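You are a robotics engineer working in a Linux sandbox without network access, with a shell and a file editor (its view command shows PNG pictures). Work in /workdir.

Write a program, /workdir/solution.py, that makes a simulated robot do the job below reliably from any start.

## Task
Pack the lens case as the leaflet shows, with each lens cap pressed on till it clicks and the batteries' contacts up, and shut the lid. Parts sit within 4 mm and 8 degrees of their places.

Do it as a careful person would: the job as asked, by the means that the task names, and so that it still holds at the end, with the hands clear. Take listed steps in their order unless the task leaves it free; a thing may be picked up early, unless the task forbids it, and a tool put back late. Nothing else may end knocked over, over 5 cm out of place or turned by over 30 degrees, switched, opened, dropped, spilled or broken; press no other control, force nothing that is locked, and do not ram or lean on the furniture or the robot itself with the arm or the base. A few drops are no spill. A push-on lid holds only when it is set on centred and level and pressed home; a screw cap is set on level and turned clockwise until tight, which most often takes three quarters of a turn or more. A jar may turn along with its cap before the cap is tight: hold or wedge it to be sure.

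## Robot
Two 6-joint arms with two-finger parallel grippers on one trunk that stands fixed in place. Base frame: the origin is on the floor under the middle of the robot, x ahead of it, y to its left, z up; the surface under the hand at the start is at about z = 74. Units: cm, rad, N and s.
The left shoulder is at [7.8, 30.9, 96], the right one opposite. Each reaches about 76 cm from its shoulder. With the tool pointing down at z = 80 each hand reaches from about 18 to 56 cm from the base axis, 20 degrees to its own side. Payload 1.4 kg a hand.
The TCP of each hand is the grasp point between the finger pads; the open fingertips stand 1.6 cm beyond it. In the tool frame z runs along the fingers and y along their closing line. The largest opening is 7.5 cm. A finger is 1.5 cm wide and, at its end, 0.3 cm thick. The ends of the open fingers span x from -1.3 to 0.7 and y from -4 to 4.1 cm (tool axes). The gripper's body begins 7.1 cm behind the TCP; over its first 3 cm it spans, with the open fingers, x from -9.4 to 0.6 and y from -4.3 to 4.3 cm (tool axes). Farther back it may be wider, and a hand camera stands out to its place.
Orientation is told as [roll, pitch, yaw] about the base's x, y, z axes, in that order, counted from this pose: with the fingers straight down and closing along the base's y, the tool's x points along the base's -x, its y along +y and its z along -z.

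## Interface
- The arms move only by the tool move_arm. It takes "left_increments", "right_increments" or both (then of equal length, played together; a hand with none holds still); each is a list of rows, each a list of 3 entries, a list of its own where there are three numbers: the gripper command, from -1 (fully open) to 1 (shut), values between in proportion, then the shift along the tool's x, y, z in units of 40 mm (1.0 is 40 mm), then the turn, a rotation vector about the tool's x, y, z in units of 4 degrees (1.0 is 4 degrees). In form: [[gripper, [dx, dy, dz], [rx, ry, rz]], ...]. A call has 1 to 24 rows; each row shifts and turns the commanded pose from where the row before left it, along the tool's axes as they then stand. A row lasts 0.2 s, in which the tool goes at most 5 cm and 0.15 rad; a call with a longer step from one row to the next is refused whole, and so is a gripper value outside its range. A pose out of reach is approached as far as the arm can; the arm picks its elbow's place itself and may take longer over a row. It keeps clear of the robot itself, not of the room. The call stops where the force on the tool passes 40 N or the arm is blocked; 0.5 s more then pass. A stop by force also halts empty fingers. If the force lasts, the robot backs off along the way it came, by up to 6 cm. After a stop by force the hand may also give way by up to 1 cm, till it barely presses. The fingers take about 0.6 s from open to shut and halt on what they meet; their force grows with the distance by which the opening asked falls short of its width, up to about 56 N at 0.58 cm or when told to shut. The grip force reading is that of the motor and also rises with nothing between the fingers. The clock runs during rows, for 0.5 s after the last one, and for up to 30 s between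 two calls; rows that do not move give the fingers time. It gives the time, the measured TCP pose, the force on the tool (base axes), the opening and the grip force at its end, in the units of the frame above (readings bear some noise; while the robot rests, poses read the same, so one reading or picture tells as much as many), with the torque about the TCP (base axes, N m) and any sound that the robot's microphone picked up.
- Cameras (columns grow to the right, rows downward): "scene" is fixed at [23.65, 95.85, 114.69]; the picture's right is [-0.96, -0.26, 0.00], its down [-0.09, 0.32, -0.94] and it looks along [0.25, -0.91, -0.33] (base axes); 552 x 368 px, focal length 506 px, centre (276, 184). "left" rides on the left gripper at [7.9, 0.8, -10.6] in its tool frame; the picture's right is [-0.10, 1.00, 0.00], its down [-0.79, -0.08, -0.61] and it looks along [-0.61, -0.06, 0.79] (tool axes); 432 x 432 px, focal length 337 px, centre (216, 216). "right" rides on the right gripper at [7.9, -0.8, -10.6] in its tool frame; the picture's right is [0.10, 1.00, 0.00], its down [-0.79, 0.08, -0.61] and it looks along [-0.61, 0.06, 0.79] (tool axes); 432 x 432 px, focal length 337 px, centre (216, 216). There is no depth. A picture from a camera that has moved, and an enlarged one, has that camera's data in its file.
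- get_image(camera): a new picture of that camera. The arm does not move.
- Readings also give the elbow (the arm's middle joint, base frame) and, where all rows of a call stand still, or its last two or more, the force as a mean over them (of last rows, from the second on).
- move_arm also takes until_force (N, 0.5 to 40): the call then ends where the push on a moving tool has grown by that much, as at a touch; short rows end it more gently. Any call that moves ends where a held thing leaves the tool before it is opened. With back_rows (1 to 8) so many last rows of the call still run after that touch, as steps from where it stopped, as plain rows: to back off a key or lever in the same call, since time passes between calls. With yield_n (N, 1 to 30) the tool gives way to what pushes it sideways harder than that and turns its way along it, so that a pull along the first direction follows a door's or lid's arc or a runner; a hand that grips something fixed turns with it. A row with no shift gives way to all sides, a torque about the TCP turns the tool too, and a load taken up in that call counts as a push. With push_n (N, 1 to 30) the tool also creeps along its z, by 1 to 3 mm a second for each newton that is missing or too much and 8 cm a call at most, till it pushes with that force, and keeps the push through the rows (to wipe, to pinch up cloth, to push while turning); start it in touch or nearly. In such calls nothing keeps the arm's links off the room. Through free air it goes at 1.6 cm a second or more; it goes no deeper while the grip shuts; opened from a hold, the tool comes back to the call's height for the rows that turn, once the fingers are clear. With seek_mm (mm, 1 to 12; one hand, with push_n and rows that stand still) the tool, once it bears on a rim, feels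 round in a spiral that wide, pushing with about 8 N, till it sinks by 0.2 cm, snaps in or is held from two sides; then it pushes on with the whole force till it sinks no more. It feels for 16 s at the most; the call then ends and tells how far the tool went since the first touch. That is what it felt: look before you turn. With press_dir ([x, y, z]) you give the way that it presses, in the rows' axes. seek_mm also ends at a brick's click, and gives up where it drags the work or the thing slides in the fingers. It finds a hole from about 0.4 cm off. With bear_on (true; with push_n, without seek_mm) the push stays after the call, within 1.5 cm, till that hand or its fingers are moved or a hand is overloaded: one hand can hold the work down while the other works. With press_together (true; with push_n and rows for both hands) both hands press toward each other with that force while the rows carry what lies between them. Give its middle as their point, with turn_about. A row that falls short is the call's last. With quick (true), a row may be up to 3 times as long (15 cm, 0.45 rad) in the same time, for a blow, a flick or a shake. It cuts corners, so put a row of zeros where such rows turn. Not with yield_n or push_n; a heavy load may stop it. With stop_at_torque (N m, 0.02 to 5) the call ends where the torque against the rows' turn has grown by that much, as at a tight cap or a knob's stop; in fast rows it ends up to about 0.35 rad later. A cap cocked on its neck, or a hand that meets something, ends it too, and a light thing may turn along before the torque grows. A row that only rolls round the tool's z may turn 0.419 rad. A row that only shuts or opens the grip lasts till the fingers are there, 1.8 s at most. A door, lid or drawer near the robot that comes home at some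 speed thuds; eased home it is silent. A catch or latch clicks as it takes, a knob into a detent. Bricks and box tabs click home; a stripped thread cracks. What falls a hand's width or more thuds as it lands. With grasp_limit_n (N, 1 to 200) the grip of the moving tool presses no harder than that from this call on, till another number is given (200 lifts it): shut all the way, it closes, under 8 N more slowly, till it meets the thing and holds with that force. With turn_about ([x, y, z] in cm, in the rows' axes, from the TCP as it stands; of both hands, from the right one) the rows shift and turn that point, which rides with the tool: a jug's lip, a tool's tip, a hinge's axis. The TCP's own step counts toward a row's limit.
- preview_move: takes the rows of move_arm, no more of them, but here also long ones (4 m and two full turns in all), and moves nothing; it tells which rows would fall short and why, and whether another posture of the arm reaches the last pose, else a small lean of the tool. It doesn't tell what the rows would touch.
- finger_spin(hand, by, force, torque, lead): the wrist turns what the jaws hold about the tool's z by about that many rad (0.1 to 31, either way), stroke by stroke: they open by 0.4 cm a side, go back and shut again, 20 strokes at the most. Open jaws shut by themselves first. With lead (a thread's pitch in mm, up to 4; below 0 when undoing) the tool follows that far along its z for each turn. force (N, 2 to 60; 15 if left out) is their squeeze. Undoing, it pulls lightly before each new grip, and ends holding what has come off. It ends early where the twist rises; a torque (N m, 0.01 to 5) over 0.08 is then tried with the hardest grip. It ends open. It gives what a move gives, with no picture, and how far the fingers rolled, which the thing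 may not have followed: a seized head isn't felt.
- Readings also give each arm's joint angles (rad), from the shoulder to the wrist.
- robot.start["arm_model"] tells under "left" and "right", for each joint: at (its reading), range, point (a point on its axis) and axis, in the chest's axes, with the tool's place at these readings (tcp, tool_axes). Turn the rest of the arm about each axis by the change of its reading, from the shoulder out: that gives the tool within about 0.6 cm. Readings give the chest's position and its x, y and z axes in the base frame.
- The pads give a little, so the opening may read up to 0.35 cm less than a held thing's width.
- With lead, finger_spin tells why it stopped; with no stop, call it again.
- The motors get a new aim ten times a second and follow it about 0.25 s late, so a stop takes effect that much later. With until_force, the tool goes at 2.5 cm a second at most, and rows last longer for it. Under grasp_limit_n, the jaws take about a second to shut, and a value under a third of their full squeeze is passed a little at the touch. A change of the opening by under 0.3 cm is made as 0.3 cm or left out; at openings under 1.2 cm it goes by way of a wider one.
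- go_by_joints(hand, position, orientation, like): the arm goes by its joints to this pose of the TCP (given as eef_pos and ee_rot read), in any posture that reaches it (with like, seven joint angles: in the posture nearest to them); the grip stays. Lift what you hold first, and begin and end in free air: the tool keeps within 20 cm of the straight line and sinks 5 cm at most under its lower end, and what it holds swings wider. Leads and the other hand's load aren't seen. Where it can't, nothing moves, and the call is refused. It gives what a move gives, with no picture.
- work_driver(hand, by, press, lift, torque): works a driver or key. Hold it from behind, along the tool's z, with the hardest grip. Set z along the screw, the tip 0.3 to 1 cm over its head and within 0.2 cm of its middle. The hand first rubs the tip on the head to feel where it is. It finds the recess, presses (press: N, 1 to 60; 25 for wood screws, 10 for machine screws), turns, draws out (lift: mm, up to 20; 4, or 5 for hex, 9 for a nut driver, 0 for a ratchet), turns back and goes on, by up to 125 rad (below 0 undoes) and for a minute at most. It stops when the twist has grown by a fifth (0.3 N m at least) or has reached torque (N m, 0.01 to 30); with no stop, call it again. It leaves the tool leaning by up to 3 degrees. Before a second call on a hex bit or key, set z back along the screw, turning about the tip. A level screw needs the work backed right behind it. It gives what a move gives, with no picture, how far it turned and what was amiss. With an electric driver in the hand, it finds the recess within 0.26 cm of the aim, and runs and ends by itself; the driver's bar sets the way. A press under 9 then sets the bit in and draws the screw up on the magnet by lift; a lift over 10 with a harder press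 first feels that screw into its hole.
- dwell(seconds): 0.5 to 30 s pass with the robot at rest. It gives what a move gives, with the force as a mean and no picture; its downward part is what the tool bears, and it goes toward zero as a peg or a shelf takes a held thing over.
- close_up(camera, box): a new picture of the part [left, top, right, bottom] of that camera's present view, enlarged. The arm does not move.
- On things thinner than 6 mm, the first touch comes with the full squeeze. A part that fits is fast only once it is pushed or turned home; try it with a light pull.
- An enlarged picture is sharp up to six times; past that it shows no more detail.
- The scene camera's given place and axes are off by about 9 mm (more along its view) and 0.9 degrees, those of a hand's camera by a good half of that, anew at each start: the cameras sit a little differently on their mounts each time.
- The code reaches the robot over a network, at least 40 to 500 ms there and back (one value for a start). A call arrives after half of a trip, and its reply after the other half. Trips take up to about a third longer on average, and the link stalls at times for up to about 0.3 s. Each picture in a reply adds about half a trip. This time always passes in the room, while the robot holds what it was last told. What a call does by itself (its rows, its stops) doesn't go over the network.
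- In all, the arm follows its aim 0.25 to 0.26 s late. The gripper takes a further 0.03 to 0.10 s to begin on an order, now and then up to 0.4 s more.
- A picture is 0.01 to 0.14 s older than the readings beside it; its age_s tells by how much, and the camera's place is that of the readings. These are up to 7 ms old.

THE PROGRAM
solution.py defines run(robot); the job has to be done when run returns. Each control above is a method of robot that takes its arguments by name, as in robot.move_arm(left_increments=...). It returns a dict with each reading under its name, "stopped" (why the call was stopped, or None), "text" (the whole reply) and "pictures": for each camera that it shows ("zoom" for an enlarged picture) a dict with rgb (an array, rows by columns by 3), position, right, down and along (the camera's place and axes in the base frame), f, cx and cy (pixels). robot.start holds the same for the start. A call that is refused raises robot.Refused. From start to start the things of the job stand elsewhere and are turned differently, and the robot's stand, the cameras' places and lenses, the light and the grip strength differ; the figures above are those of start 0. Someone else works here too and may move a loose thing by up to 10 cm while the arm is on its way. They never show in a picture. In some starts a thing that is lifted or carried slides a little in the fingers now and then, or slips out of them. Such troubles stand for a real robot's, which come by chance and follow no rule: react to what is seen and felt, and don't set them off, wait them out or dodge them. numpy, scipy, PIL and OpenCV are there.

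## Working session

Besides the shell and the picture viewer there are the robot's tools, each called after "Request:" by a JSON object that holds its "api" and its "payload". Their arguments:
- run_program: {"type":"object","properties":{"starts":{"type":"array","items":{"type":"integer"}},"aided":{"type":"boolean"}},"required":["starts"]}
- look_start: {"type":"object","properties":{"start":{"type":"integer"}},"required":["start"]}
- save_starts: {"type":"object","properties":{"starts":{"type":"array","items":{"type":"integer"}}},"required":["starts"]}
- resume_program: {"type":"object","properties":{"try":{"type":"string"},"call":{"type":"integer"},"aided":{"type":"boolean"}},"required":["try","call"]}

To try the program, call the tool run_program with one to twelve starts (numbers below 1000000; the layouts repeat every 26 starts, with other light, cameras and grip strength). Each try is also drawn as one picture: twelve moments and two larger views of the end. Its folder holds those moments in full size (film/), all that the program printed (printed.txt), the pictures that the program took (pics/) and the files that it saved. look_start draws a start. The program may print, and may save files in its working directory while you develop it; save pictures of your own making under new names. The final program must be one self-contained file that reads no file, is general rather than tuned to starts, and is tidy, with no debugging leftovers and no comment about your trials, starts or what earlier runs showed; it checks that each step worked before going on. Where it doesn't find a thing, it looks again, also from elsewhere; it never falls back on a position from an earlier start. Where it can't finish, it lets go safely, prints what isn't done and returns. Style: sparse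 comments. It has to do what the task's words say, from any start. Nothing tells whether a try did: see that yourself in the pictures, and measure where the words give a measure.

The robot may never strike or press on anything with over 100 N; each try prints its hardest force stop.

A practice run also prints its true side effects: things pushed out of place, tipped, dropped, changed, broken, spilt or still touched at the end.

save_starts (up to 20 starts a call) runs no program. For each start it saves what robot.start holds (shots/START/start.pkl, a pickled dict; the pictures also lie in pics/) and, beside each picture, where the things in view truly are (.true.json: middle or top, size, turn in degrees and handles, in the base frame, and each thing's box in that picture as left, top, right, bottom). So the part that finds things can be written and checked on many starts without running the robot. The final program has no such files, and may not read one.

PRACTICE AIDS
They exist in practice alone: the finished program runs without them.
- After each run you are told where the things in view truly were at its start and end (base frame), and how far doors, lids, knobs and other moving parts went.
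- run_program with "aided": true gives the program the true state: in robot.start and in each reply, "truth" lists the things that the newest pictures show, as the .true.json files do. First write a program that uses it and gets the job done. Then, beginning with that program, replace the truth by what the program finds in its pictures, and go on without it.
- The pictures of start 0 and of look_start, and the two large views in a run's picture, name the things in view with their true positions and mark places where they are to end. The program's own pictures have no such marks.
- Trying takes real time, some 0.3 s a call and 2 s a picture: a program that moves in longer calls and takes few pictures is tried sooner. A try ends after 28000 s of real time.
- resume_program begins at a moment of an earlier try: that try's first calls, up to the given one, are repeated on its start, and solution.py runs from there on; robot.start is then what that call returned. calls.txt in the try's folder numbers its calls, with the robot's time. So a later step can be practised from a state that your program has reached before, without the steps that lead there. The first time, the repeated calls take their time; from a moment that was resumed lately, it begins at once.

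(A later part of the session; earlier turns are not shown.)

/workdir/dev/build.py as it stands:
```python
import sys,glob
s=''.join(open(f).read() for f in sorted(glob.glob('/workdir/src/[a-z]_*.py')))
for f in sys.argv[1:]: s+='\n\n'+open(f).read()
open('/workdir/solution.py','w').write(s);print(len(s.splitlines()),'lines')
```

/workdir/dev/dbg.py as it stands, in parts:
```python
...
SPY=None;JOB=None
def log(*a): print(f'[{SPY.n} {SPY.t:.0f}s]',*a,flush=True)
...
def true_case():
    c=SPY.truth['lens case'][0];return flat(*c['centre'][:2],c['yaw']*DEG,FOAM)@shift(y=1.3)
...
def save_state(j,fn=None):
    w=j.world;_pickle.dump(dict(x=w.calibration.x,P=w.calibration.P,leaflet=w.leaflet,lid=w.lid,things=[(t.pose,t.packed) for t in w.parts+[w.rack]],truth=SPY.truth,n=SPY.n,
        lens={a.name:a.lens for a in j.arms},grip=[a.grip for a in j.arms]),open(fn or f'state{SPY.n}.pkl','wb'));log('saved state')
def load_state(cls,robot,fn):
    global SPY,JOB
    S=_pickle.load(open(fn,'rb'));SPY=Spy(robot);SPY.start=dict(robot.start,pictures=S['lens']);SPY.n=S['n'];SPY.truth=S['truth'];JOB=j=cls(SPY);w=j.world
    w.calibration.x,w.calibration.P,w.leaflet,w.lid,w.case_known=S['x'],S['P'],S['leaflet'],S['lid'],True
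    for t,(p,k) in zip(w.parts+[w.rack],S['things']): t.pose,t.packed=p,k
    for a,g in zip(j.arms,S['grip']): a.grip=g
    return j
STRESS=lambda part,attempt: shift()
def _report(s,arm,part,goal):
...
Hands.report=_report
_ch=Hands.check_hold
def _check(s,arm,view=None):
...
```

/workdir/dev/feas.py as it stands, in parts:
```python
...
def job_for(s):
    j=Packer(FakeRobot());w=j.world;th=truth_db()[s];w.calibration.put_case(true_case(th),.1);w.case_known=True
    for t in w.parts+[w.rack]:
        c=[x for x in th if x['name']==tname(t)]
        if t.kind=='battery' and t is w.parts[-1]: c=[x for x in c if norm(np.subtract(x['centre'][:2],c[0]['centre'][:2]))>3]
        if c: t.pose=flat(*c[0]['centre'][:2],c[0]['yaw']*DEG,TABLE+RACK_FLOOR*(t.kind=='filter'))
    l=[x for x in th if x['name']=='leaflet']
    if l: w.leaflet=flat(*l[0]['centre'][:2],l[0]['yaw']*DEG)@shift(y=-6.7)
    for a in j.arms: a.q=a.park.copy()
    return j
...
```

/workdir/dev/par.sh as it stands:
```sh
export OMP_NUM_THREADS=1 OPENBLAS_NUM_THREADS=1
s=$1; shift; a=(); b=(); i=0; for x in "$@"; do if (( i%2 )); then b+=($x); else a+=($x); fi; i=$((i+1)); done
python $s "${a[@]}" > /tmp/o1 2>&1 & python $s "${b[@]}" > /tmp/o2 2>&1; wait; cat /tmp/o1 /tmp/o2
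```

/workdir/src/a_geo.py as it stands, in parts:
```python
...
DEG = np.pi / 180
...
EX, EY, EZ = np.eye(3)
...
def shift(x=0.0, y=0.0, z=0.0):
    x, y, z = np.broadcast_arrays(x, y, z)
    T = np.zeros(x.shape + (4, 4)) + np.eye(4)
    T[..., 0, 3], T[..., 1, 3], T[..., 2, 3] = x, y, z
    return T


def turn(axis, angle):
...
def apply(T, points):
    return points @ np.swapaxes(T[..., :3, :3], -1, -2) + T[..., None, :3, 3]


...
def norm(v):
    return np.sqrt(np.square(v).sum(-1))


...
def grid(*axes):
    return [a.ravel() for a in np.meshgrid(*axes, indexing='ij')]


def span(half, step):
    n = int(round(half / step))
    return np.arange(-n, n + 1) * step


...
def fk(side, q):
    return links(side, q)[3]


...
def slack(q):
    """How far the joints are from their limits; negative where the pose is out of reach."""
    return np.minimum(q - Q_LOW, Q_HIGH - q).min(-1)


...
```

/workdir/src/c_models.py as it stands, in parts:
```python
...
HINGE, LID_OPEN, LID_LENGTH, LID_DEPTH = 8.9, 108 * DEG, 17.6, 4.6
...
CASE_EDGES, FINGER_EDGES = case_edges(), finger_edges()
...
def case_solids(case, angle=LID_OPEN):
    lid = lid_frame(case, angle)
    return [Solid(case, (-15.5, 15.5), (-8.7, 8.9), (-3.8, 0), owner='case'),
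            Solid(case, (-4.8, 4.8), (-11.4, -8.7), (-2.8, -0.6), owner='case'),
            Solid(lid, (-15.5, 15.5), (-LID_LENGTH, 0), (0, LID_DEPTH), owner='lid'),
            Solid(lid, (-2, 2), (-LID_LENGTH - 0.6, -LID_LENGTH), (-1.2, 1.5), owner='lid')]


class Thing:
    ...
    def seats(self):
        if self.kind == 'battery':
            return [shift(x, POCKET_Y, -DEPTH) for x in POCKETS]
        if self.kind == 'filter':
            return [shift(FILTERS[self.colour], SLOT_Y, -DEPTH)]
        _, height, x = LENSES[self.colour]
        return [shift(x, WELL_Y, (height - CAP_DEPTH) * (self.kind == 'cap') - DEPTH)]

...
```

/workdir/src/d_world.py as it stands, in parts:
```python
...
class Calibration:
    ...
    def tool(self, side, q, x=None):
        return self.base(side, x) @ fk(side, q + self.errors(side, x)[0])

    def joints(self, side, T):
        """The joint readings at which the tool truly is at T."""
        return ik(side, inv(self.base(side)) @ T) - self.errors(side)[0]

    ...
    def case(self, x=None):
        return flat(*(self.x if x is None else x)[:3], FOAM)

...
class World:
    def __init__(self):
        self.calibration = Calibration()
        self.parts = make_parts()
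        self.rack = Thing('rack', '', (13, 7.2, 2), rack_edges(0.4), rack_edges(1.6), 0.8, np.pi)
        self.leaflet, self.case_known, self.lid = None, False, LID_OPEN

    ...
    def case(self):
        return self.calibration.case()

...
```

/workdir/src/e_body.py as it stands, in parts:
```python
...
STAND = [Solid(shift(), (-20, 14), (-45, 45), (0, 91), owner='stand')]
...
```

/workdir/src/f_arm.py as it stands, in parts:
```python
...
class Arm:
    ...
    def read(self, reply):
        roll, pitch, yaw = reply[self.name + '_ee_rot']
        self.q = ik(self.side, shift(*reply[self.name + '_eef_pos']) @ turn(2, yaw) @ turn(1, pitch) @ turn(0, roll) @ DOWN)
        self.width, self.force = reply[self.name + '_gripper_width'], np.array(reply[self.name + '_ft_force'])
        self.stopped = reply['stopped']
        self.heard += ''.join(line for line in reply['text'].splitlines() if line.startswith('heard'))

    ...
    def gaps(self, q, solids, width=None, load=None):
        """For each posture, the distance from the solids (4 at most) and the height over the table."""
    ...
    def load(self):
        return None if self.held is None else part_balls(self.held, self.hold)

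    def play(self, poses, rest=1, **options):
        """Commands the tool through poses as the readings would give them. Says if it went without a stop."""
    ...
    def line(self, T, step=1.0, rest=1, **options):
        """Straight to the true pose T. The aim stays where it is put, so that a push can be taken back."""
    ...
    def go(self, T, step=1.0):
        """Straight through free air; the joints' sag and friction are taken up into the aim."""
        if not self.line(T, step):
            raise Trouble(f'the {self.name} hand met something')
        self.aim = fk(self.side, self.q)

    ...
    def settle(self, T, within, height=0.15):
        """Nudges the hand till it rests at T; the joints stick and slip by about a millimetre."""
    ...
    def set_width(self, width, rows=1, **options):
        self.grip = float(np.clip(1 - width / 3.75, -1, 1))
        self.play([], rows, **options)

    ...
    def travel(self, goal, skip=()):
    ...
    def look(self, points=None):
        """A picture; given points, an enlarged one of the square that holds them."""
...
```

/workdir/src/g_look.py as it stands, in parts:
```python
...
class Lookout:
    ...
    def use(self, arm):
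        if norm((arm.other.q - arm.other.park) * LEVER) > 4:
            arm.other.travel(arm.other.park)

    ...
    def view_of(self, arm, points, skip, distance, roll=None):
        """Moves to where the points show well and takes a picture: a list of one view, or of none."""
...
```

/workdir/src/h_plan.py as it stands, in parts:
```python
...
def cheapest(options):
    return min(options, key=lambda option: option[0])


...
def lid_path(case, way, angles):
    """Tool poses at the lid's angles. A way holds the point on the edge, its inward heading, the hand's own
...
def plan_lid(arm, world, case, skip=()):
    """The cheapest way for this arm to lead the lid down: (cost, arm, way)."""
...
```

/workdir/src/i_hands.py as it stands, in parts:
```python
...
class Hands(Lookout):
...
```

View /workdir/view/lay1.png

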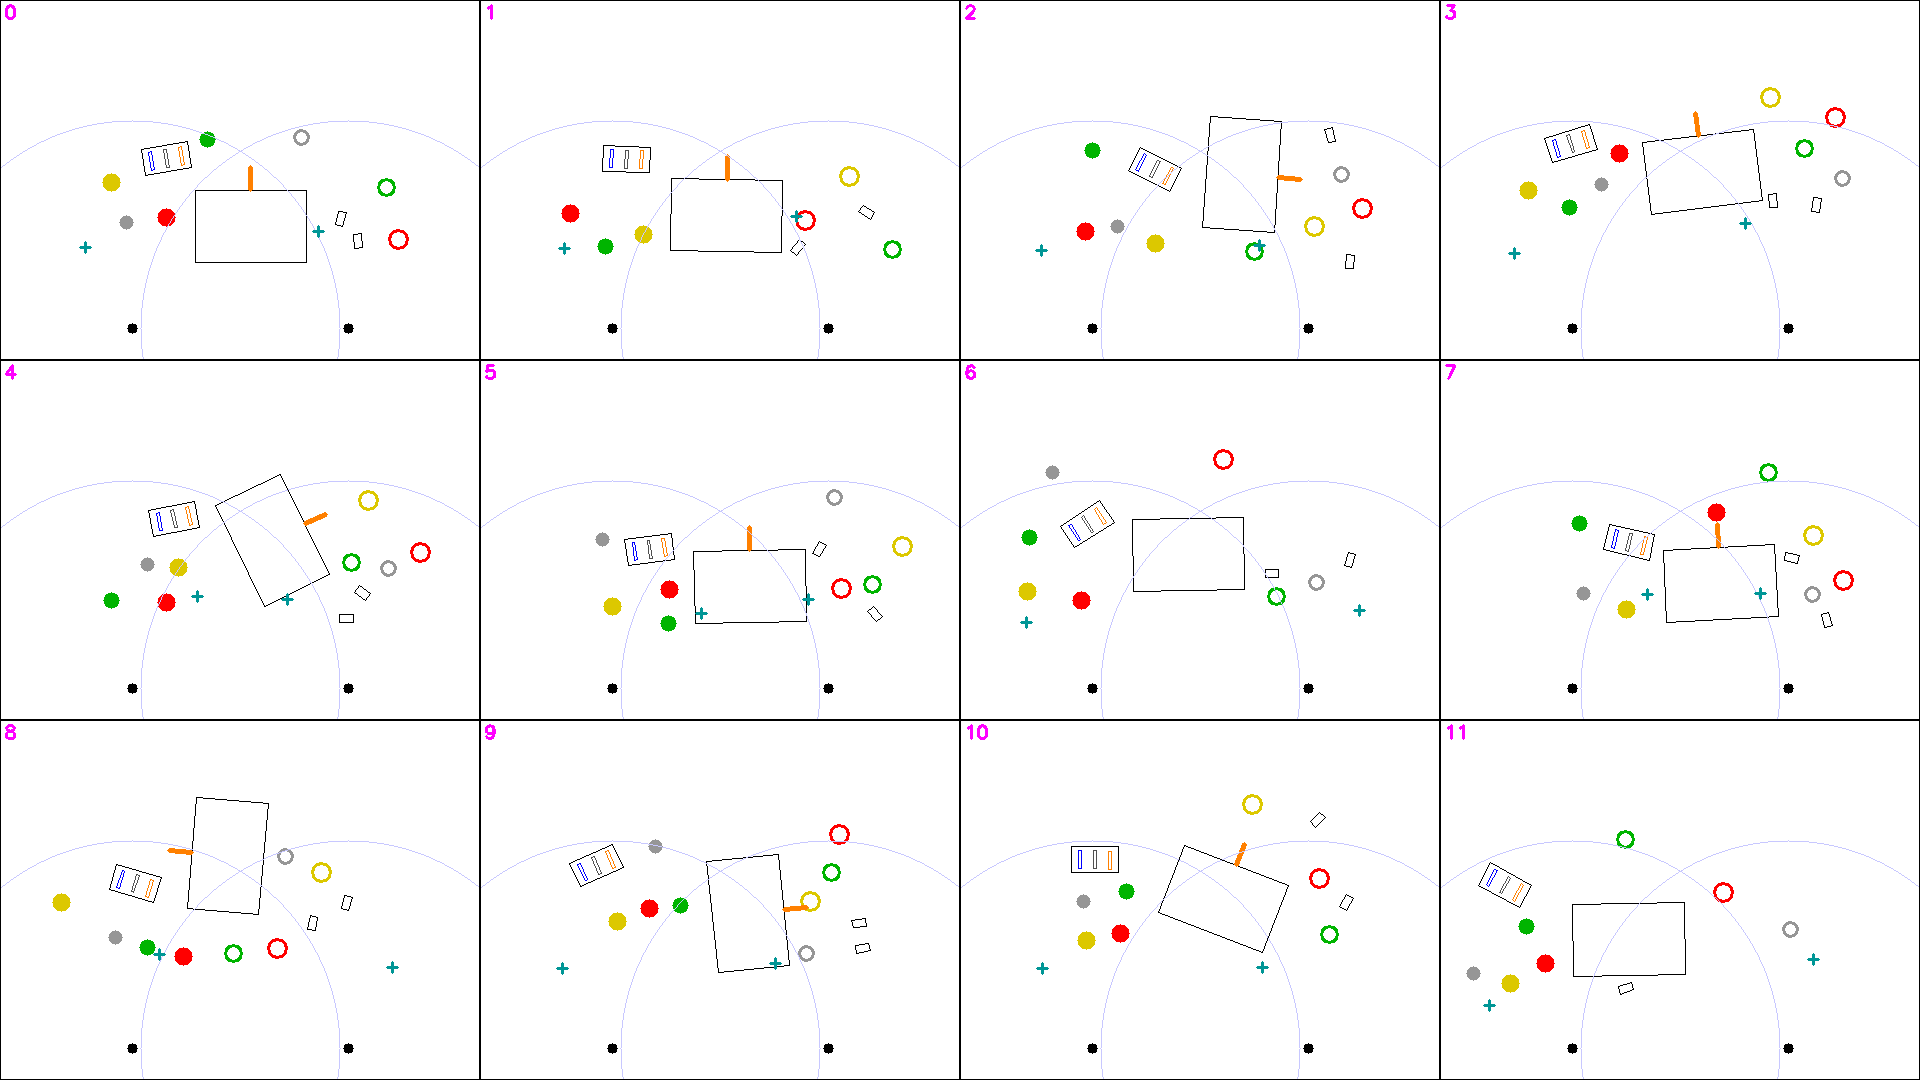

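View /workdir/view/lay2.png

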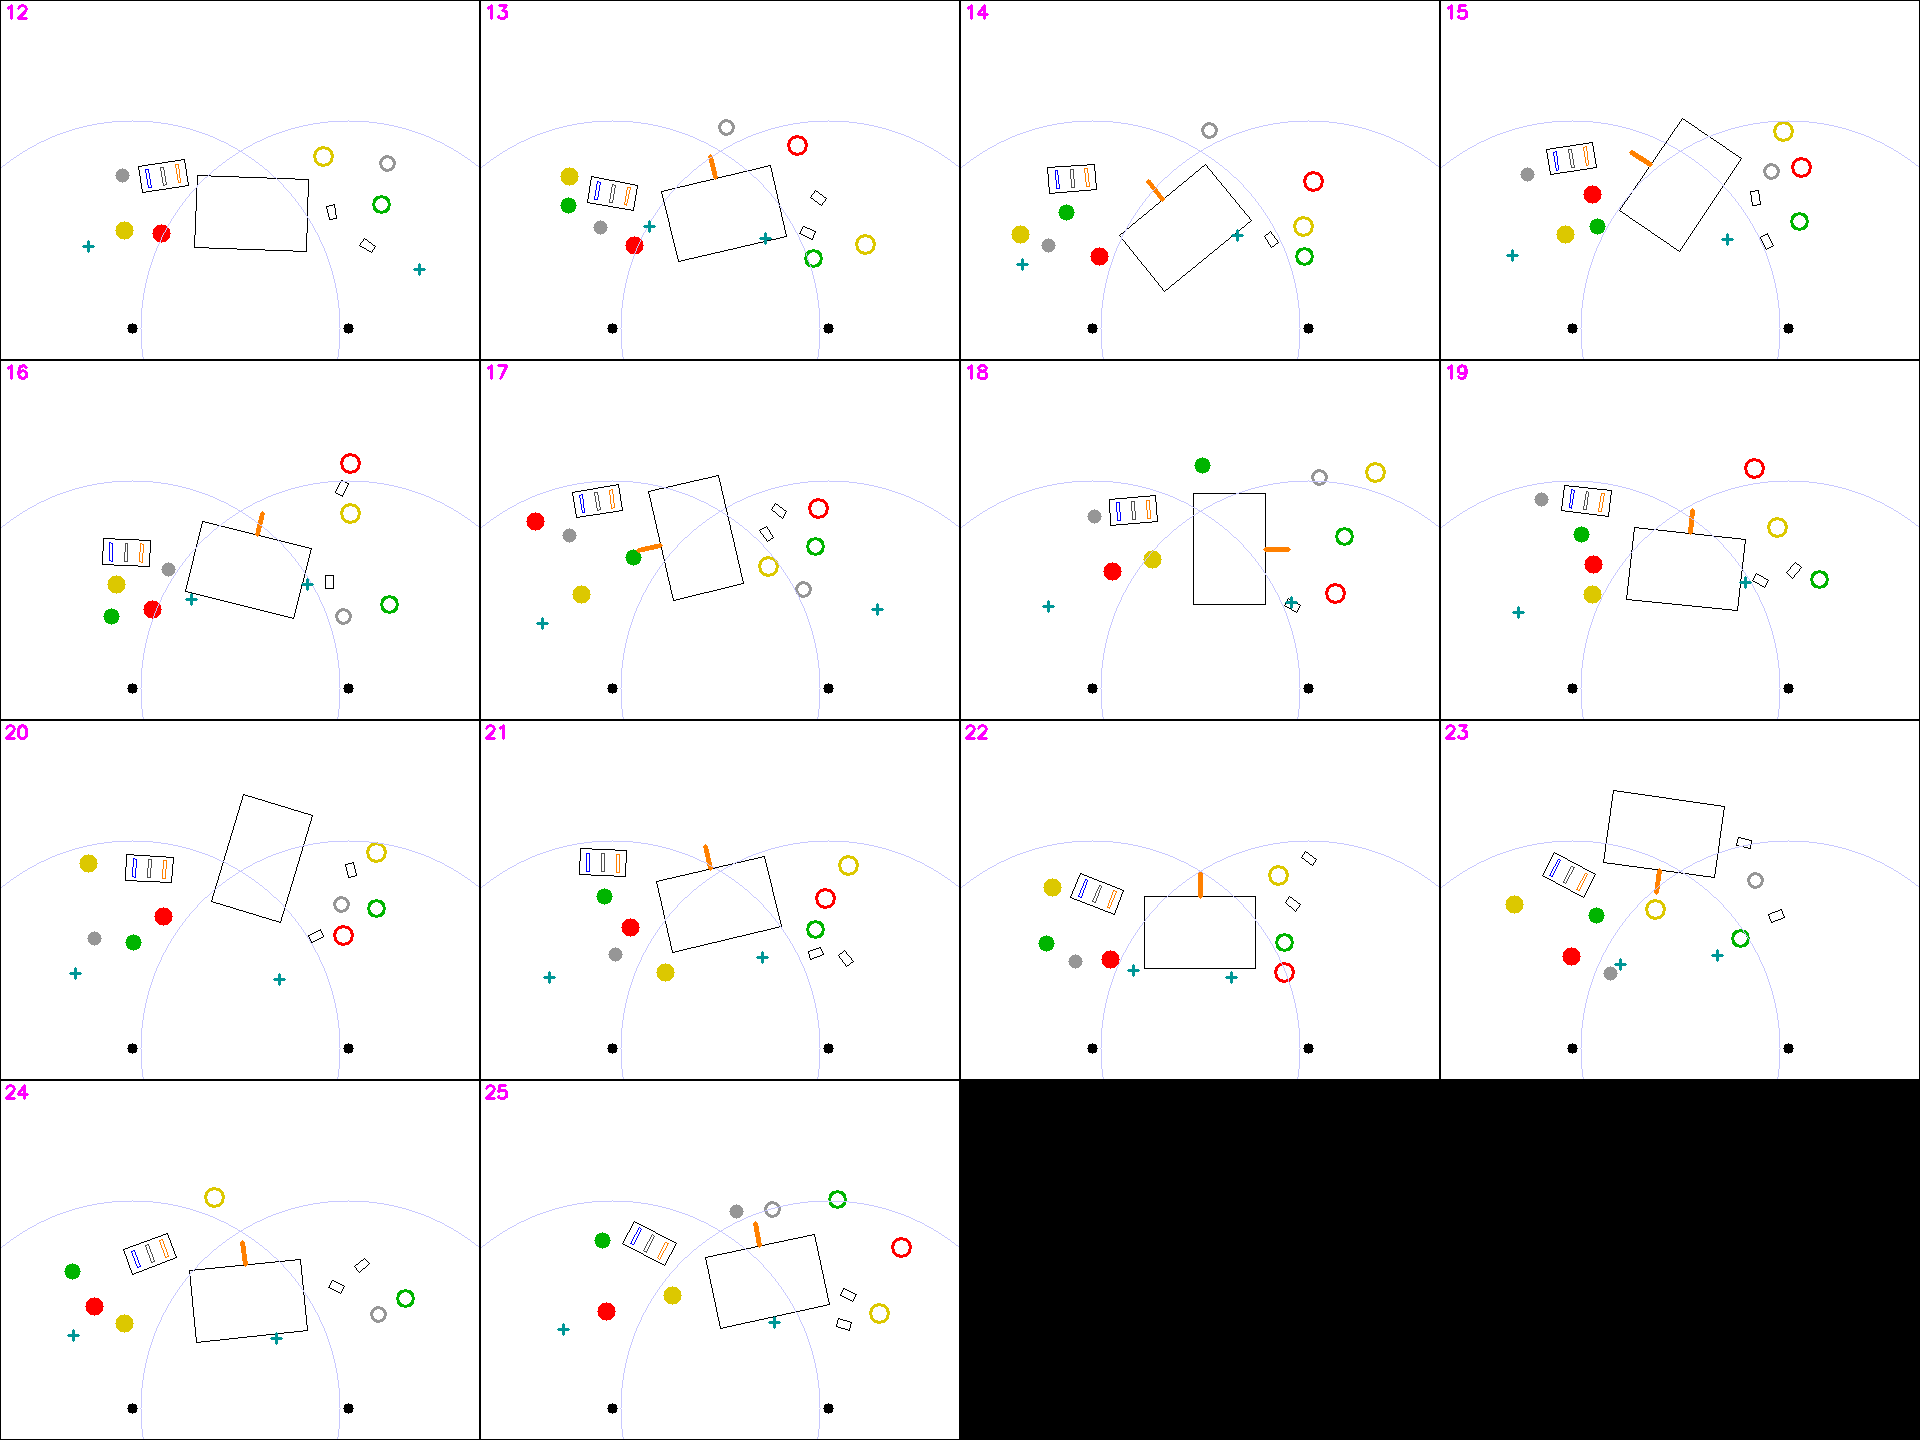

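```bash
cd /workdir; ls runs | tr '\n' ' '; ls runs/019_start22 runs/019_start22/film | head -50; ls start0/pics; python - <<'E'
import json
D=json.load(open('/workdir/dev/truth.json'))
for t in D['0']: print(t)
E
```

```text
002_start1 004_start17 005_start0 006_start22 007_start21 008_start22 009_start0 009_start1 009_start10 009_start11 009_start2 009_start3 009_start4 009_start5 009_start6 009_start7 009_start8 009_start9 010_start21 011_start12 011_start13 011_start14 011_start15 011_start16 011_start17 011_start18 011_start19 011_start20 011_start21 011_start23 011_start24 012_start0 012_start23 013_start0 013_start23 014_start22 015_start12 015_start22 016_start22 017_start22 018_start22 019_start22 020_start12 020_start22 021_start22 runs/019_start22:
calls.txt
dbg
film
film.png
pics
printed.txt
solution.py
state251.pkl
state328.pkl
state354.pkl
state377.pkl
state404.pkl
state428.pkl
state456.pkl
state488.pkl
state518.pkl
trace.txt

runs/019_start22/film:
00_313s.png
01_348s.png
02_367s.png
03_409s.png
04_437s.png
05_513s.png
06_542s.png
07_602s.png
08_634s.png
09_704s.png
10_742s.png
11_814s.png
000_left.json
000_left.png
000_right.json
000_right.png
000_scene.json
000_scene.png
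{'name': 'lens case', 'centre': [34.4, -3.1, 75.9], 'size': [31.0, 20.0, 3.8], 'yaw': -90.0, 'tilt': 0, 'foot_top_z': [74.0, 77.8]}
{'name': 'red-ringed lens', 'centre': [36.9, 20.3, 76.4], 'size': [5.5, 5.5, 4.8], 'yaw': 43.0, 'tilt': 0, 'foot_top_z': [74.0, 78.8]}
{'name': 'yellow-ringed lens', 'centre': [46.4, 35.8, 76.6], 'size': [5.1, 5.1, 5.2], 'yaw': 146.0, 'tilt': 0, 'foot_top_z': [74.0, 79.2]}
{'name': 'green-ringed lens', 'centre': [58.6, 9.1, 76.7], 'size': [4.7, 4.7, 5.5], 'yaw': 87.0, 'tilt': 0, 'foot_top_z': [74.0, 79.5]}
{'name': 'white-ringed lens', 'centre': [35.4, 31.4, 76.9], 'size': [4.3, 4.3, 5.8], 'yaw': 76.0, 'tilt': 0, 'foot_top_z': [74.0, 79.8]}
{'name': 'orange filter', 'centre': [53.9, 16.2, 77.1], 'size': [0.8, 5.0, 5.0], 'yaw': -80.0, 'tilt': 0, 'foot_top_z': [74.6, 79.6]}
{'name': 'blue filter', 'centre': [52.5, 24.5, 77.1], 'size': [0.8, 5.0, 5.0], 'yaw': -80.0, 'tilt': 0, 'foot_top_z': [74.6, 79.6]}
{'name': 'grey filter', 'centre': [53.2, 20.4, 77.1], 'size': [0.8, 5.0, 5.0], 'yaw': -80.0, 'tilt': 0, 'foot_top_z': [74.6, 79.6]}
{'name': 'camera battery', 'centre': [30.3, -32.7, 76.6], 'size': [3.8, 2.2, 5.2], 'yaw': 4.0, 'tilt': 0, 'foot_top_z': [74.0, 79.2]}
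{'name': 'camera battery', 'centre': [36.5, -28.0, 76.6], 'size': [3.8, 2.2, 5.2], 'yaw': -14.0, 'tilt': 0, 'foot_top_z': [74.0, 79.2]}
{'name': 'red lens cap', 'centre': [30.6, -43.9, 74.7], 'size': [5.5, 5.5, 1.4], 'yaw': -62.0, 'tilt': 0, 'foot_top_z': [74.0, 75.4]}
{'name': 'green lens cap', 'centre': [45.1, -40.7, 74.7], 'size': [4.7, 4.7, 1.4], 'yaw': -172.0, 'tilt': 0, 'foot_top_z': [74.0, 75.4]}
{'name': 'white lens cap', 'centre': [59.1, -17.1, 74.7], 'size': [4.3, 4.3, 1.4], 'yaw': 5.0, 'tilt': 0, 'foot_top_z': [74.0, 75.4]}
{'name': 'lens case lid', 'centre': [50.3, -3.0, 85.5], 'handles': [[50.8, -3.0, 95.3]], 'moves': 'turns', 'axis': [-0.01, 1.0, 0.0], 'pivot': [44.6, -3.0, 77.8], 'now': 108.0, 'shut_open': [0.0, 108.0]}
{'name': 'filter rack', 'centre': [53.2, 20.4, 75.0], 'size': [13.0, 7.2, 2.0], 'yaw': -80.0, 'tilt': 0, 'foot_top_z': [74.0, 76.0]}
{'name': 'yellow lens cap', 'centre': [53.5, -7.1, 74.7], 'size': [5.1, 5.1, 1.4], 'yaw': -154.0, 'tilt': 0, 'foot_top_z': [74.0, 75.4]}
{'name': 'leaflet', 'centre': [75.0, 33.9, 87.3], 'size': [42.0, 19.3, 26.5], 'yaw': -84.0, 'tilt': 0, 'foot_top_z': [74.0, 100.5]}
```

View /workdir/runs/019_start22/film.png

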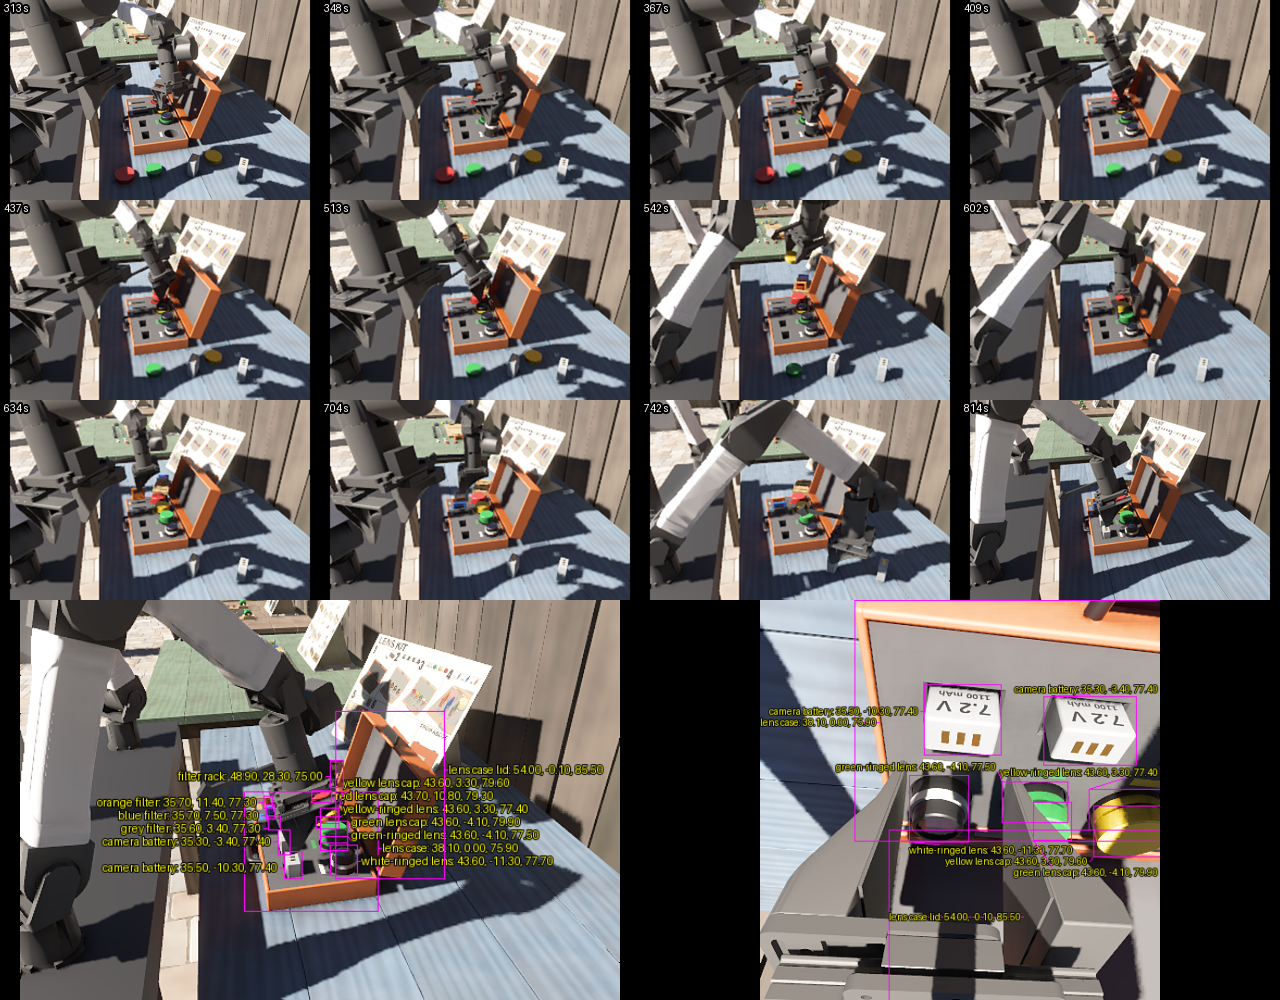

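```bash
cd /workdir; sed -i 's/shift(y=-6.7)/shift(y=-9.4)/' dev/feas.py; cd dev; bash par.sh feas.py $(seq 0 25) | sort -n; tail -5 ../runs/019_start22/calls.txt
```

```text
0 unknown [] | take ['green lens', 'yellow cap', 'white cap'] | place [] | lid [inf, inf] t1.0
1 unknown [] | take ['white lens'] | place [] | lid [1.1, 1.2] t1.1
2 unknown [] | take ['yellow cap', 'battery'] | place [] | lid [1.3, inf] t0.8
3 unknown [] | take [] | place [] | lid [inf, inf] t0.6
4 unknown [] | take ['green cap'] | place [] | lid [0.8, inf] t0.7
5 unknown [] | take [] | place [] | lid [inf, inf] t0.9
6 unknown [] | take ['red cap', 'yellow cap'] | place [] | lid [1.6, 1.6] t0.6
7 unknown [] | take ['red lens'] | place [] | lid [inf, inf] t0.9
8 unknown [] | take ['orange filter'] | place ['white lens', 'white cap', 'battery'] | lid [inf, inf] t0.6
9 unknown [] | take ['yellow cap', 'white cap'] | place [] | lid [1.2, inf] t0.7
10 unknown [] | take ['yellow cap', 'white cap'] | place [] | lid [1.1, inf] t0.5
11 unknown [] | take ['green cap'] | place [] | lid [1.4, 1.3] t0.7
12 unknown [] | take ['green lens', 'red cap'] | place [] | lid [1.2, 1.3] t0.8
13 unknown [] | take ['white cap'] | place [] | lid [1.8, 0.9] t0.8
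14 unknown [] | take [] | place [] | lid [inf, 0.9] t0.9
15 unknown [] | take [] | place [] | lid [inf, 0.8] t0.6
16 unknown [] | take [] | place [] | lid [1.0, 1.9] t0.8
17 unknown [] | take ['green lens', 'orange filter', 'grey filter'] | place [] | lid [1.3, inf] t0.7
18 unknown [] | take ['battery', 'battery'] | place [] | lid [1.3, inf] t0.7
19 unknown [] | take ['white cap'] | place [] | lid [1.1, 1.5] t0.7
20 unknown [] | take [] | place ['white lens', 'white cap', 'battery'] | lid [inf, inf] t0.6
21 unknown [] | take ['white cap'] | place [] | lid [inf, 1.4] t0.5
22 unknown ['white cap'] | take [] | place [] | lid [1.2, 1.2] t0.6
23 unknown [] | take ['yellow cap'] | place ['green lens', 'white lens', 'yellow cap', 'green cap', 'orange filter', 'blue filter', 'grey filter', 'battery'] | lid [inf, inf] t0.5
24 unknown [] | take ['red cap', 'yellow cap'] | place [] | lid [inf, 1.4] t0.9
25 unknown [] | take ['white lens', 'white cap'] | place [] | lid [1.7, 1.3] t0.7
514 808.4 s get_image
515 809.8 s move_arm
516 811.2 s move_arm
517 813.1 s move_arm
518 813.4 s get_image
```

```bash
cd /workdir/dev; cat > lid1.py <<'E'
from feas import *
for s in map(int,sys.argv[1:]):
    j=job_for(s);w=j.world;case=w.case
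    for arm in j.arms:
        edges = [(x, -LID_LENGTH, np.pi / 2) for x in (-13, -9, -5, 5, 9, 13)] + [(-15.5, -15, 0), (15.5, -15, np.pi)]
        veers = span(0.7, 0.35)
        k, *rest = grid(range(len(edges)), veers, veers, span(0.6, 0.2), [0.45, 0.58], [-np.pi / 2, np.pi / 2])
        ways, angles = np.c_[(np.array(edges)[k], *rest)], np.linspace(w.lid, 0.08, 7)
        tools = lid_path(case, ways, angles)
        q = arm.joints(np.concatenate([tools[:, :1] @ shift(z=-5), tools], 1))
        ok=slack(q)>0.04
        best=np.flatnonzero(ok.all(1))
        print(s,arm.name,case[:2,3],'reach per station',ok.sum(0),'all',len(best),np.bincount(k[best],minlength=8))
        solids = w.solids(('lid', *w.parts), case) + STAND
        for station, angle in enumerate(np.r_[angles[0], angles]):
            if len(best):
                r, lid = [arm.gaps(q[best, station], so, 7.5) for so in (solids, case_solids(case, angle)[2:])]
                print('    ',station,(r[:,0]>0.5).sum(),(r[:,1]>1).sum(),(lid[:,0]>0.1).sum(),lid[:,0].max().round(2),end=';')
        print()
E
python lid1.py 0 3 5 7
```

```text
0 right [35.7 -3.1] reach per station [ 460  560  933 1538 2191 2325 1855 1785] all 137 [ 8  8 27 24 30 28  0 12]
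     0 137 137 133 2.95;     1 137 137 124 1.18;     2 137 137 126 1.35;     3 137 137 131 1.38;     4 137 137 135 1.39;     5 137 137 118 1.28;     6 137 137 92 1.0;     7 0 137 74 0.71;
0 left [35.7 -3.1] reach per station [ 300  360  598 1087 1695 2060 1918 1925] all 95 [30 28 24  8  0  0  5  0]
     0 95 95 95 2.95;     1 95 95 95 1.14;     2 95 95 95 1.35;     3 95 95 95 1.38;     4 95 95 95 1.39;     5 95 95 86 1.28;     6 95 95 65 1.0;     7 0 95 54 0.71;
3 right [50.79  -6.042] reach per station [  40   40  123  790 2161 3070 3283 3185] all 0 [0 0 0 0 0 0 0 0]

3 left [50.79  -6.042] reach per station [  80  100  135  332  873 1457 1975 2485] all 28 [ 0  0  0  0  0  0 28  0]
     0 28 28 28 2.98;     1 28 28 20 1.18;     2 28 28 28 1.35;     3 28 28 28 1.38;     4 28 28 28 1.39;     5 28 28 28 1.19;     6 28 28 28 0.78;     7 0 28 14 0.36;
5 right [35.6   -8.377] reach per station [ 570  730 1181 1951 2601 2554 1788 1470] all 136 [16 24 24 24 28 14  0  6]
     0 136 136 134 2.95;     1 136 136 104 0.82;     2 136 136 122 1.14;     3 136 136 128 1.35;     4 136 136 132 1.39;     5 136 136 107 1.28;     6 136 136 73 1.0;     7 0 136 60 0.71;
5 left [35.6   -8.377] reach per station [ 200  230  435  805 1321 1748 1818 1890] all 72 [32 24 16  0  0  0  0  0]
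     0 72 72 72 2.95;     1 72 72 72 0.71;     2 72 72 72 1.13;     3 72 72 72 1.35;     4 72 72 72 1.39;     5 72 72 72 1.28;     6 72 72 57 1.0;     7 0 72 50 0.71;
7 right [ 36.498 -11.232] reach per station [ 590  730 1219 2093 2918 2856 1722 1365] all 138 [30 24 24 24 12 12  0 12]
     0 138 138 136 2.95;     1 138 138 104 0.82;     2 138 138 123 1.14;     3 138 138 128 1.35;     4 138 138 132 1.39;     5 138 138 109 1.28;     6 138 138 79 1.0;     7 0 138 63 0.71;
7 left [ 36.498 -11.232] reach per station [ 200  220  352  670 1139 1550 1711 1820] all 64 [24 24 16  0  0  0  0  0]
     0 64 64 64 2.6;     1 64 64 64 0.71;     2 64 64 64 1.13;     3 64 64 64 1.35;     4 64 64 64 1.39;     5 64 64 64 1.28;     6 64 64 57 1.0;     7 0 64 51 0.71;
```

```bash
cd /workdir/dev; cat >> lid1.py <<'E'
        if len(best):
            for so in solids:
                g=arm.gaps(q[best,-1],[so],7.5)[:,0]
                if g.min()<0.5: print('      ',so.owner if isinstance(so.owner,str) else so.owner.name,np.percentile(g,[0,25,50,75,100]))
            print('      lid',np.percentile(lid[:,0],[0,25,50,75,100]), 'both',((r[:,0]>-0.3)&(lid[:,0]>0.1)).sum())
E
python lid1.py 0 3 22 | grep -v ';'
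```

```text
0 right [35.7 -3.1] reach per station [ 460  560  933 1538 2191 2325 1855 1785] all 137 [ 8  8 27 24 30 28  0 12]
       case [-0.513 -0.367 -0.32  -0.196 -0.171]
       stand [-4.369 -2.219 -0.935  0.042  4.   ]
      lid [-2.287 -1.545  0.28   0.379  0.707] both 0
0 left [35.7 -3.1] reach per station [ 300  360  598 1087 1695 2060 1918 1925] all 95 [30 28 24  8  0  0  5  0]
       case [-0.488 -0.367 -0.291 -0.196 -0.171]
       stand [-4.422 -2.953 -1.803 -0.206  4.   ]
      lid [-2.287 -0.976  0.349  0.379  0.707] both 0
3 right [50.79  -6.042] reach per station [  40   40  123  790 2161 3070 3283 3185] all 0 [0 0 0 0 0 0 0 0]

3 left [50.79  -6.042] reach per station [  80  100  135  332  873 1457 1975 2485] all 28 [ 0  0  0  0  0  0 28  0]
       case [-0.591 -0.591 -0.497 -0.42  -0.403]
      lid [-0.107 -0.107  0.089  0.257  0.359] both 0
22 right [39.4  0. ] reach per station [ 280  330  651 1158 1890 2290 2139 1890] all 74 [ 0  0  8 24 18 20  0  4]
       case [-0.513 -0.367 -0.27  -0.196 -0.171]
       stand [-1.436  0.905  1.652  3.049  4.   ]
      lid [-2.287 -1.545  0.28   0.379  0.707] both 16
22 left [39.4  0. ] reach per station [ 280  330  651 1158 1890 2290 2139 1890] all 74 [20 18 24  8  0  0  4  0]
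       case [-0.513 -0.367 -0.27  -0.196 -0.171]
       stand [-1.436  0.905  1.652  3.049  4.   ]
      lid [-2.287 -1.545  0.28   0.379  0.707] both 16
```

```bash
cd /workdir; python - <<'E'
import re
p='dev/dbg.py';s=open(p).read()
s=s.replace("things=[(t.pose,t.packed) for t in w.parts+[w.rack]]","things=[(t.pose,t.seat) for t in w.parts+[w.rack]]")
s=s.replace("    for t,(p,k) in zip(w.parts+[w.rack],S['things']): t.pose,t.packed=p,k\n",
"""    for t,(p,k) in zip(w.parts+[w.rack],S['things']):
        t.pose=p;t.seat=None if k is None or k is False else min(t.seats(),key=lambda a:norm((w.case@a-p)[:2,3])) if k is True else k
""")
a=s.index("STRESS=lambda");b=s.index("_ch=Hands.check_hold")
s=s[:a]+s[b:]
open(p,'w').write(s)
p='src/d_world.py';s=open(p).read()
s=s.replace("self.leaflet, self.case_known, self.lid = None, False, LID_OPEN","self.leaflet, self.case_known, self.case_lost, self.lid = None, False, False, LID_OPEN")
open(p,'w').write(s)
E
cat > dev/x5.py <<'E'
def run(robot):
    j=load_state(Hands,robot,'/workdir/runs/019_start22/state518.pkl');w=j.world
    try:
        for a in j.arms: a.go(shift(z=6)@a.tool,2) if a.tool[2,3]<92 else None
        cost,arm,way=cheapest([plan_lid(a,w,w.case) for a in j.arms]);log('LID',cost,arm.name,way)
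        j.use(arm);arm.set_width(7.5,3)
        tools = lid_path(w.case, way, np.linspace(w.lid, 0.08, 36))
        arm.travel(arm.joints(tools[0] @ shift(z=-5)))
        def rep(tag):
            arm.look();log(tag,arm.tool[:3,3],arm.force,[t['now'] for t in SPY.truth['lens case lid']],true_case()[:2,3])
        for back in (2.5, 0):
            arm.go(tools[0] @ shift(z=-back), 0.7)
            arm.settle(tools[0] @ shift(z=-back), 0.3, 0.3)
        rep('start')
        for k in range(0,36,6):
            arm.play(fk(arm.side, arm.joints(tools[k:k+6])));rep(f'k{k} {np.linspace(w.lid, 0.08, 36)[k+5]/DEG:.0f} {tools[k+5][:3,3]}')
        out = (w.case @ turn(2, way[2]))[:3, 0]
        arm.line(shift(*-2.2 * out - 0.4 * EZ) @ tools[-1], 0.2);rep('out')
        w.lid = 0.0
        arm.go(shift(*-1.5 * out + 6 * EZ) @ arm.tool);rep('up');save_state(j)
        j.view_of(arm,apply(w.case,CASE_EDGES.place[::5])+4.6*EZ,('case','lid',*w.parts),30);rep('view')
    except Exception: _tb.print_exc()
E
python dev/build.py dev/dbg.py dev/x5.py
```

```text
1758 lines
```

Request:
{"api": "resume_program", "payload": {"try": "019_start22", "call": 518, "aided": true}}

```text
start 22: the program ran to its end; ended at 850 s after 25 calls; force stops 0; side effects: none; picture: runs/022_start22/film.png
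truly, at the start (base frame, cm): lens case middle [38.1, 0.0, 75.9], turned -90.0 degrees; red-ringed lens middle [30.7, 25.0, 76.4], turned -84.0 degrees; yellow-ringed lens middle [50.8, 41.0, 76.6], turned 71.0 degrees; green-ringed lens middle [35.1, 42.7, 76.7], turned -130.0 degrees; white-ringed lens middle [30.1, 34.7, 76.9], turned -120.0 degrees; orange filter middle [47.4, 24.5, 77.1], turned -111.0 degrees; blue filter middle [50.4, 32.4, 77.1], turned -111.0 degrees; grey filter middle [48.9, 28.5, 77.1], turned -111.0 degrees; camera battery middle [58.7, -30.3, 76.6], turned 54.0 degrees; camera battery middle [46.2, -25.8, 76.6], turned -128.0 degrees; red lens cap middle [27.2, -23.6, 74.7], turned -163.0 degrees; yellow lens cap middle [53.9, -21.9, 74.7], turned 44.0 degrees; green lens cap middle [35.4, -23.4, 74.7], turned 60.0 degrees; lens case lid middle [54.0, -0.1, 85.5], turned to 108.0 degrees (shut 0.0, open 108.0); filter rack middle [48.9, 28.5, 75.0], turned -111.0 degrees
truly, at the end (base frame, cm): lens case middle [38.1, 0.0, 75.9], turned -90.0 degrees; yellow-ringed lens middle [43.6, 3.3, 77.4], turned -44.0 degrees; green-ringed lens middle [43.6, -4.1, 77.5], turned 140.0 degrees; camera battery middle [35.3, -3.4, 77.4], turned -90.0 degrees; red lens cap middle [43.7, 10.8, 79.3], turned -116.0 degrees; green lens cap middle [43.6, -4.1, 79.9], turned 113.0 degrees; white lens cap middle [56.2, 1.3, 74.7], turned -64.0 degrees; lens case lid middle [39.3, 0.0, 80.9], turned to -0.0 degrees (shut 0.0, open 108.0); filter rack middle [48.9, 28.3, 75.0], turned -111.0 degrees
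truly, parts that move: lens case lid turns from 0 (shut) to 108 (open) degrees: 108 at the start, -0 to 108 on the way, -0 at the end
[519 815s] LID 1.2065746751644393 right [  9.   -17.6    1.57   0.35   0.    -0.6    0.58  -1.57]
[524 825s] start [54.67 -8.51 92.34] [0.4 0.1 0.5] [108.0] [39.4  0. ]
[526 827s] k0 93 [50.92 -8.64 94.03] [51.12 -8.71 93.25] [3.4 1.3 1. ] [97.9] [39.4  0. ]
[528 830s] k6 75 [45.83 -8.84 94.78] [46.08 -8.83 94.17] [0.3 0.9 0.4] [81.2] [39.4  0. ]
[530 832s] k12 58 [40.63 -8.95 93.82] [40.75 -8.89 93.32] [4.9 2.2 1.5] [63.0] [39.4  0. ]
[532 835s] k18 40 [36.59 -8.87 90.61] [36.29 -8.92 89.96] [ 1.7  0.8 -1.3] [33.1] [39.4  0. ]
[534 837s] k24 22 [33.89 -8.87 86.41] [33.57 -8.82 85.7 ] [-0.4  0.2  0.1] [15.9] [39.4  0. ]
[536 840s] k30 5 [32.58 -8.92 81.76] [32.32 -8.9  82.05] [-3.  -0.5  4.7] [2.4] [39.4  0. ]
[537 844s] TEXT heard: thud
[538 844s] out [30.58 -8.87 81.41] [ 1.   2.2 -0.7] [-0.0] [39.4  0. ]
[540 846s] up [28.96 -8.94 86.81] [ 1.1  0.8 -3.4] [-0.0] [39.4  0. ]
[540 846s] saved state
[543 849s] view [ 35.88  -2.28 101.23] [-0.4  0.8  0.8] [-0.0] [39.4  0. ]
```

View /workdir/runs/022_start22/film.png

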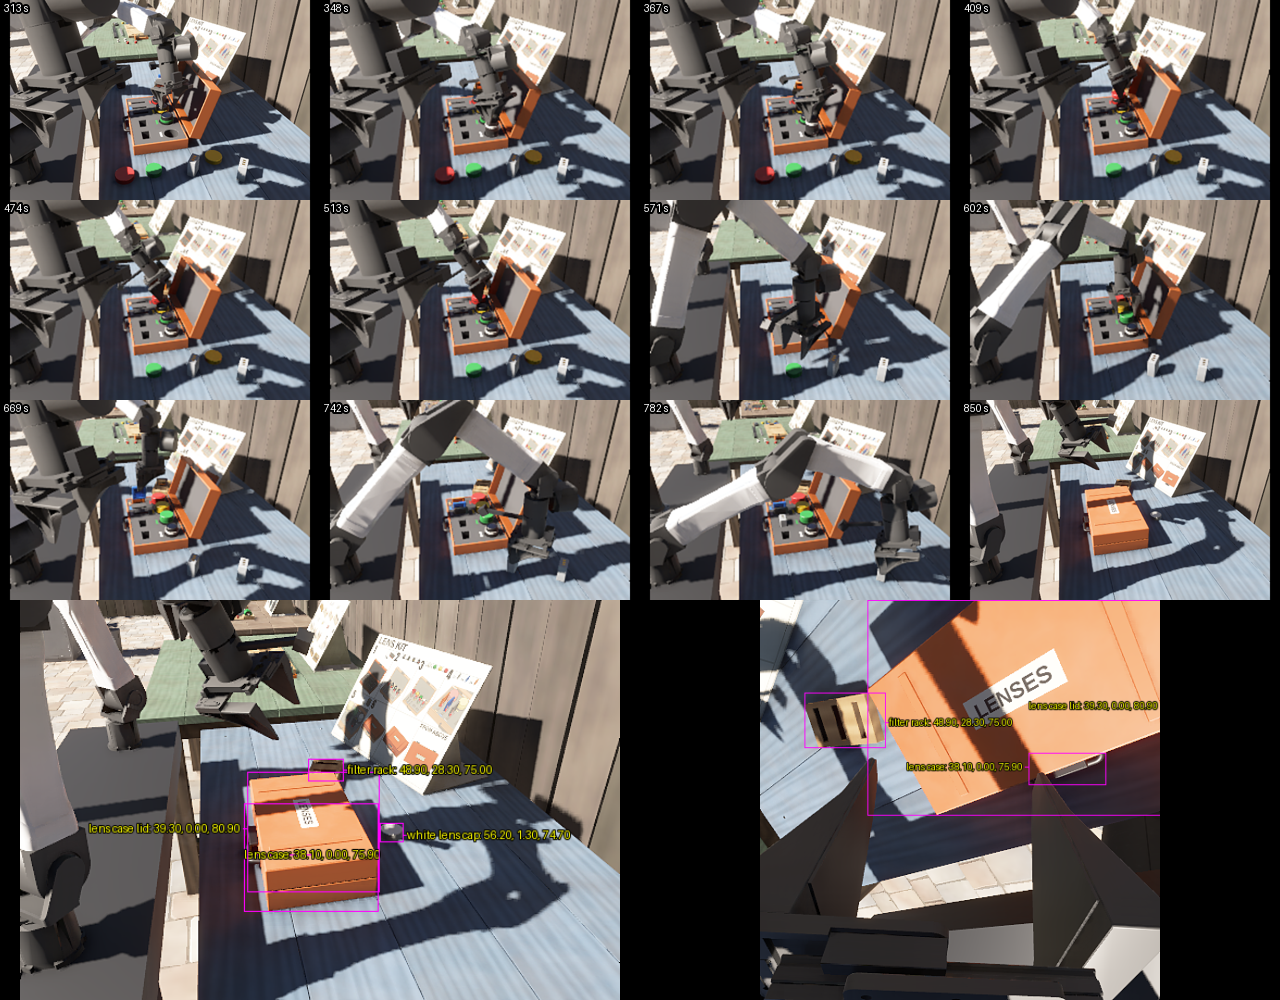

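```bash
cd /workdir; cat runs/022_start22/trace.txt; ls runs/022_start22/pics
```

```text
519 815.3 right 5 at [ 35.13 -10.25  89.99] off [ 0.11  0.07 -0.12] F [ 0.4  0.4 -0.3] w 4.74 {}
520 817.3 right 3 at [ 35.08 -10.27  90.25] off [-0.04 -0.02  0.26] F [ 0.2  0.  -0.1] w 7.5 {}
521 821.1 right 15 at [53.03 -9.78 97.4 ] off [-0.13 -0.02  0.66] F [2.4 0.9 0.7] w 7.5 {}
522 823.0 right 6 at [53.99 -9.15 94.7 ] off [ 0.07 -0.09  0.23] F [2.4 0.2 1.1] w 7.5 {}
523 824.8 right 5 at [54.67 -8.51 92.34] off [ 0.01 -0.15  0.15] F [0.4 0.1 0.5] w 7.5 {}
525 827.3 right 7 at [51.12 -8.71 93.25] off [ 0.2  -0.07 -0.78] F [3.4 1.3 1. ] w 7.5 {}
527 829.9 right 7 at [46.08 -8.83 94.17] off [ 0.25  0.02 -0.61] F [0.3 0.9 0.4] w 7.5 {}
529 832.5 right 7 at [40.75 -8.89 93.32] off [ 0.12  0.06 -0.51] F [4.9 2.2 1.5] w 7.5 {}
531 835.0 right 7 at [36.29 -8.92 89.96] off [-0.3  -0.03 -0.65] F [ 1.7  0.8 -1.3] w 7.5 {}
533 837.4 right 7 at [33.57 -8.82 85.7 ] off [-0.32  0.06 -0.71] F [-0.4  0.2  0.1] w 7.5 {}
535 839.9 right 7 at [32.32 -8.9  82.05] off [-0.26  0.02  0.29] F [-3.  -0.5  4.7] w 7.5 {}
537 843.6 right 13 at [30.58 -8.87 81.41] off [0.2  0.03 0.05] F [ 1.   2.2 -0.7] w 7.5 {}
539 846.3 right 8 at [28.96 -8.94 86.81] off [-0.12 -0.06 -0.61] F [ 1.1  0.8 -3.4] w 7.5 {}
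541 849.4 right 10 at [ 35.88  -2.28 101.23] off [-0.04  0.17  0.16] F [-0.4  0.8  0.8] w 7.5 {}
568_right.json
568_right.png
575_right.json
575_right.png
577_right.json
577_right.png
579_right.json
579_right.png
581_right.json
581_right.png
583_right.json
583_right.png
585_right.json
585_right.png
587_right.json
587_right.png
589_right.json
589_right.png
591_right.json
591_right.png
593_right.json
593_right.png
594_right.json
594_right.png
```

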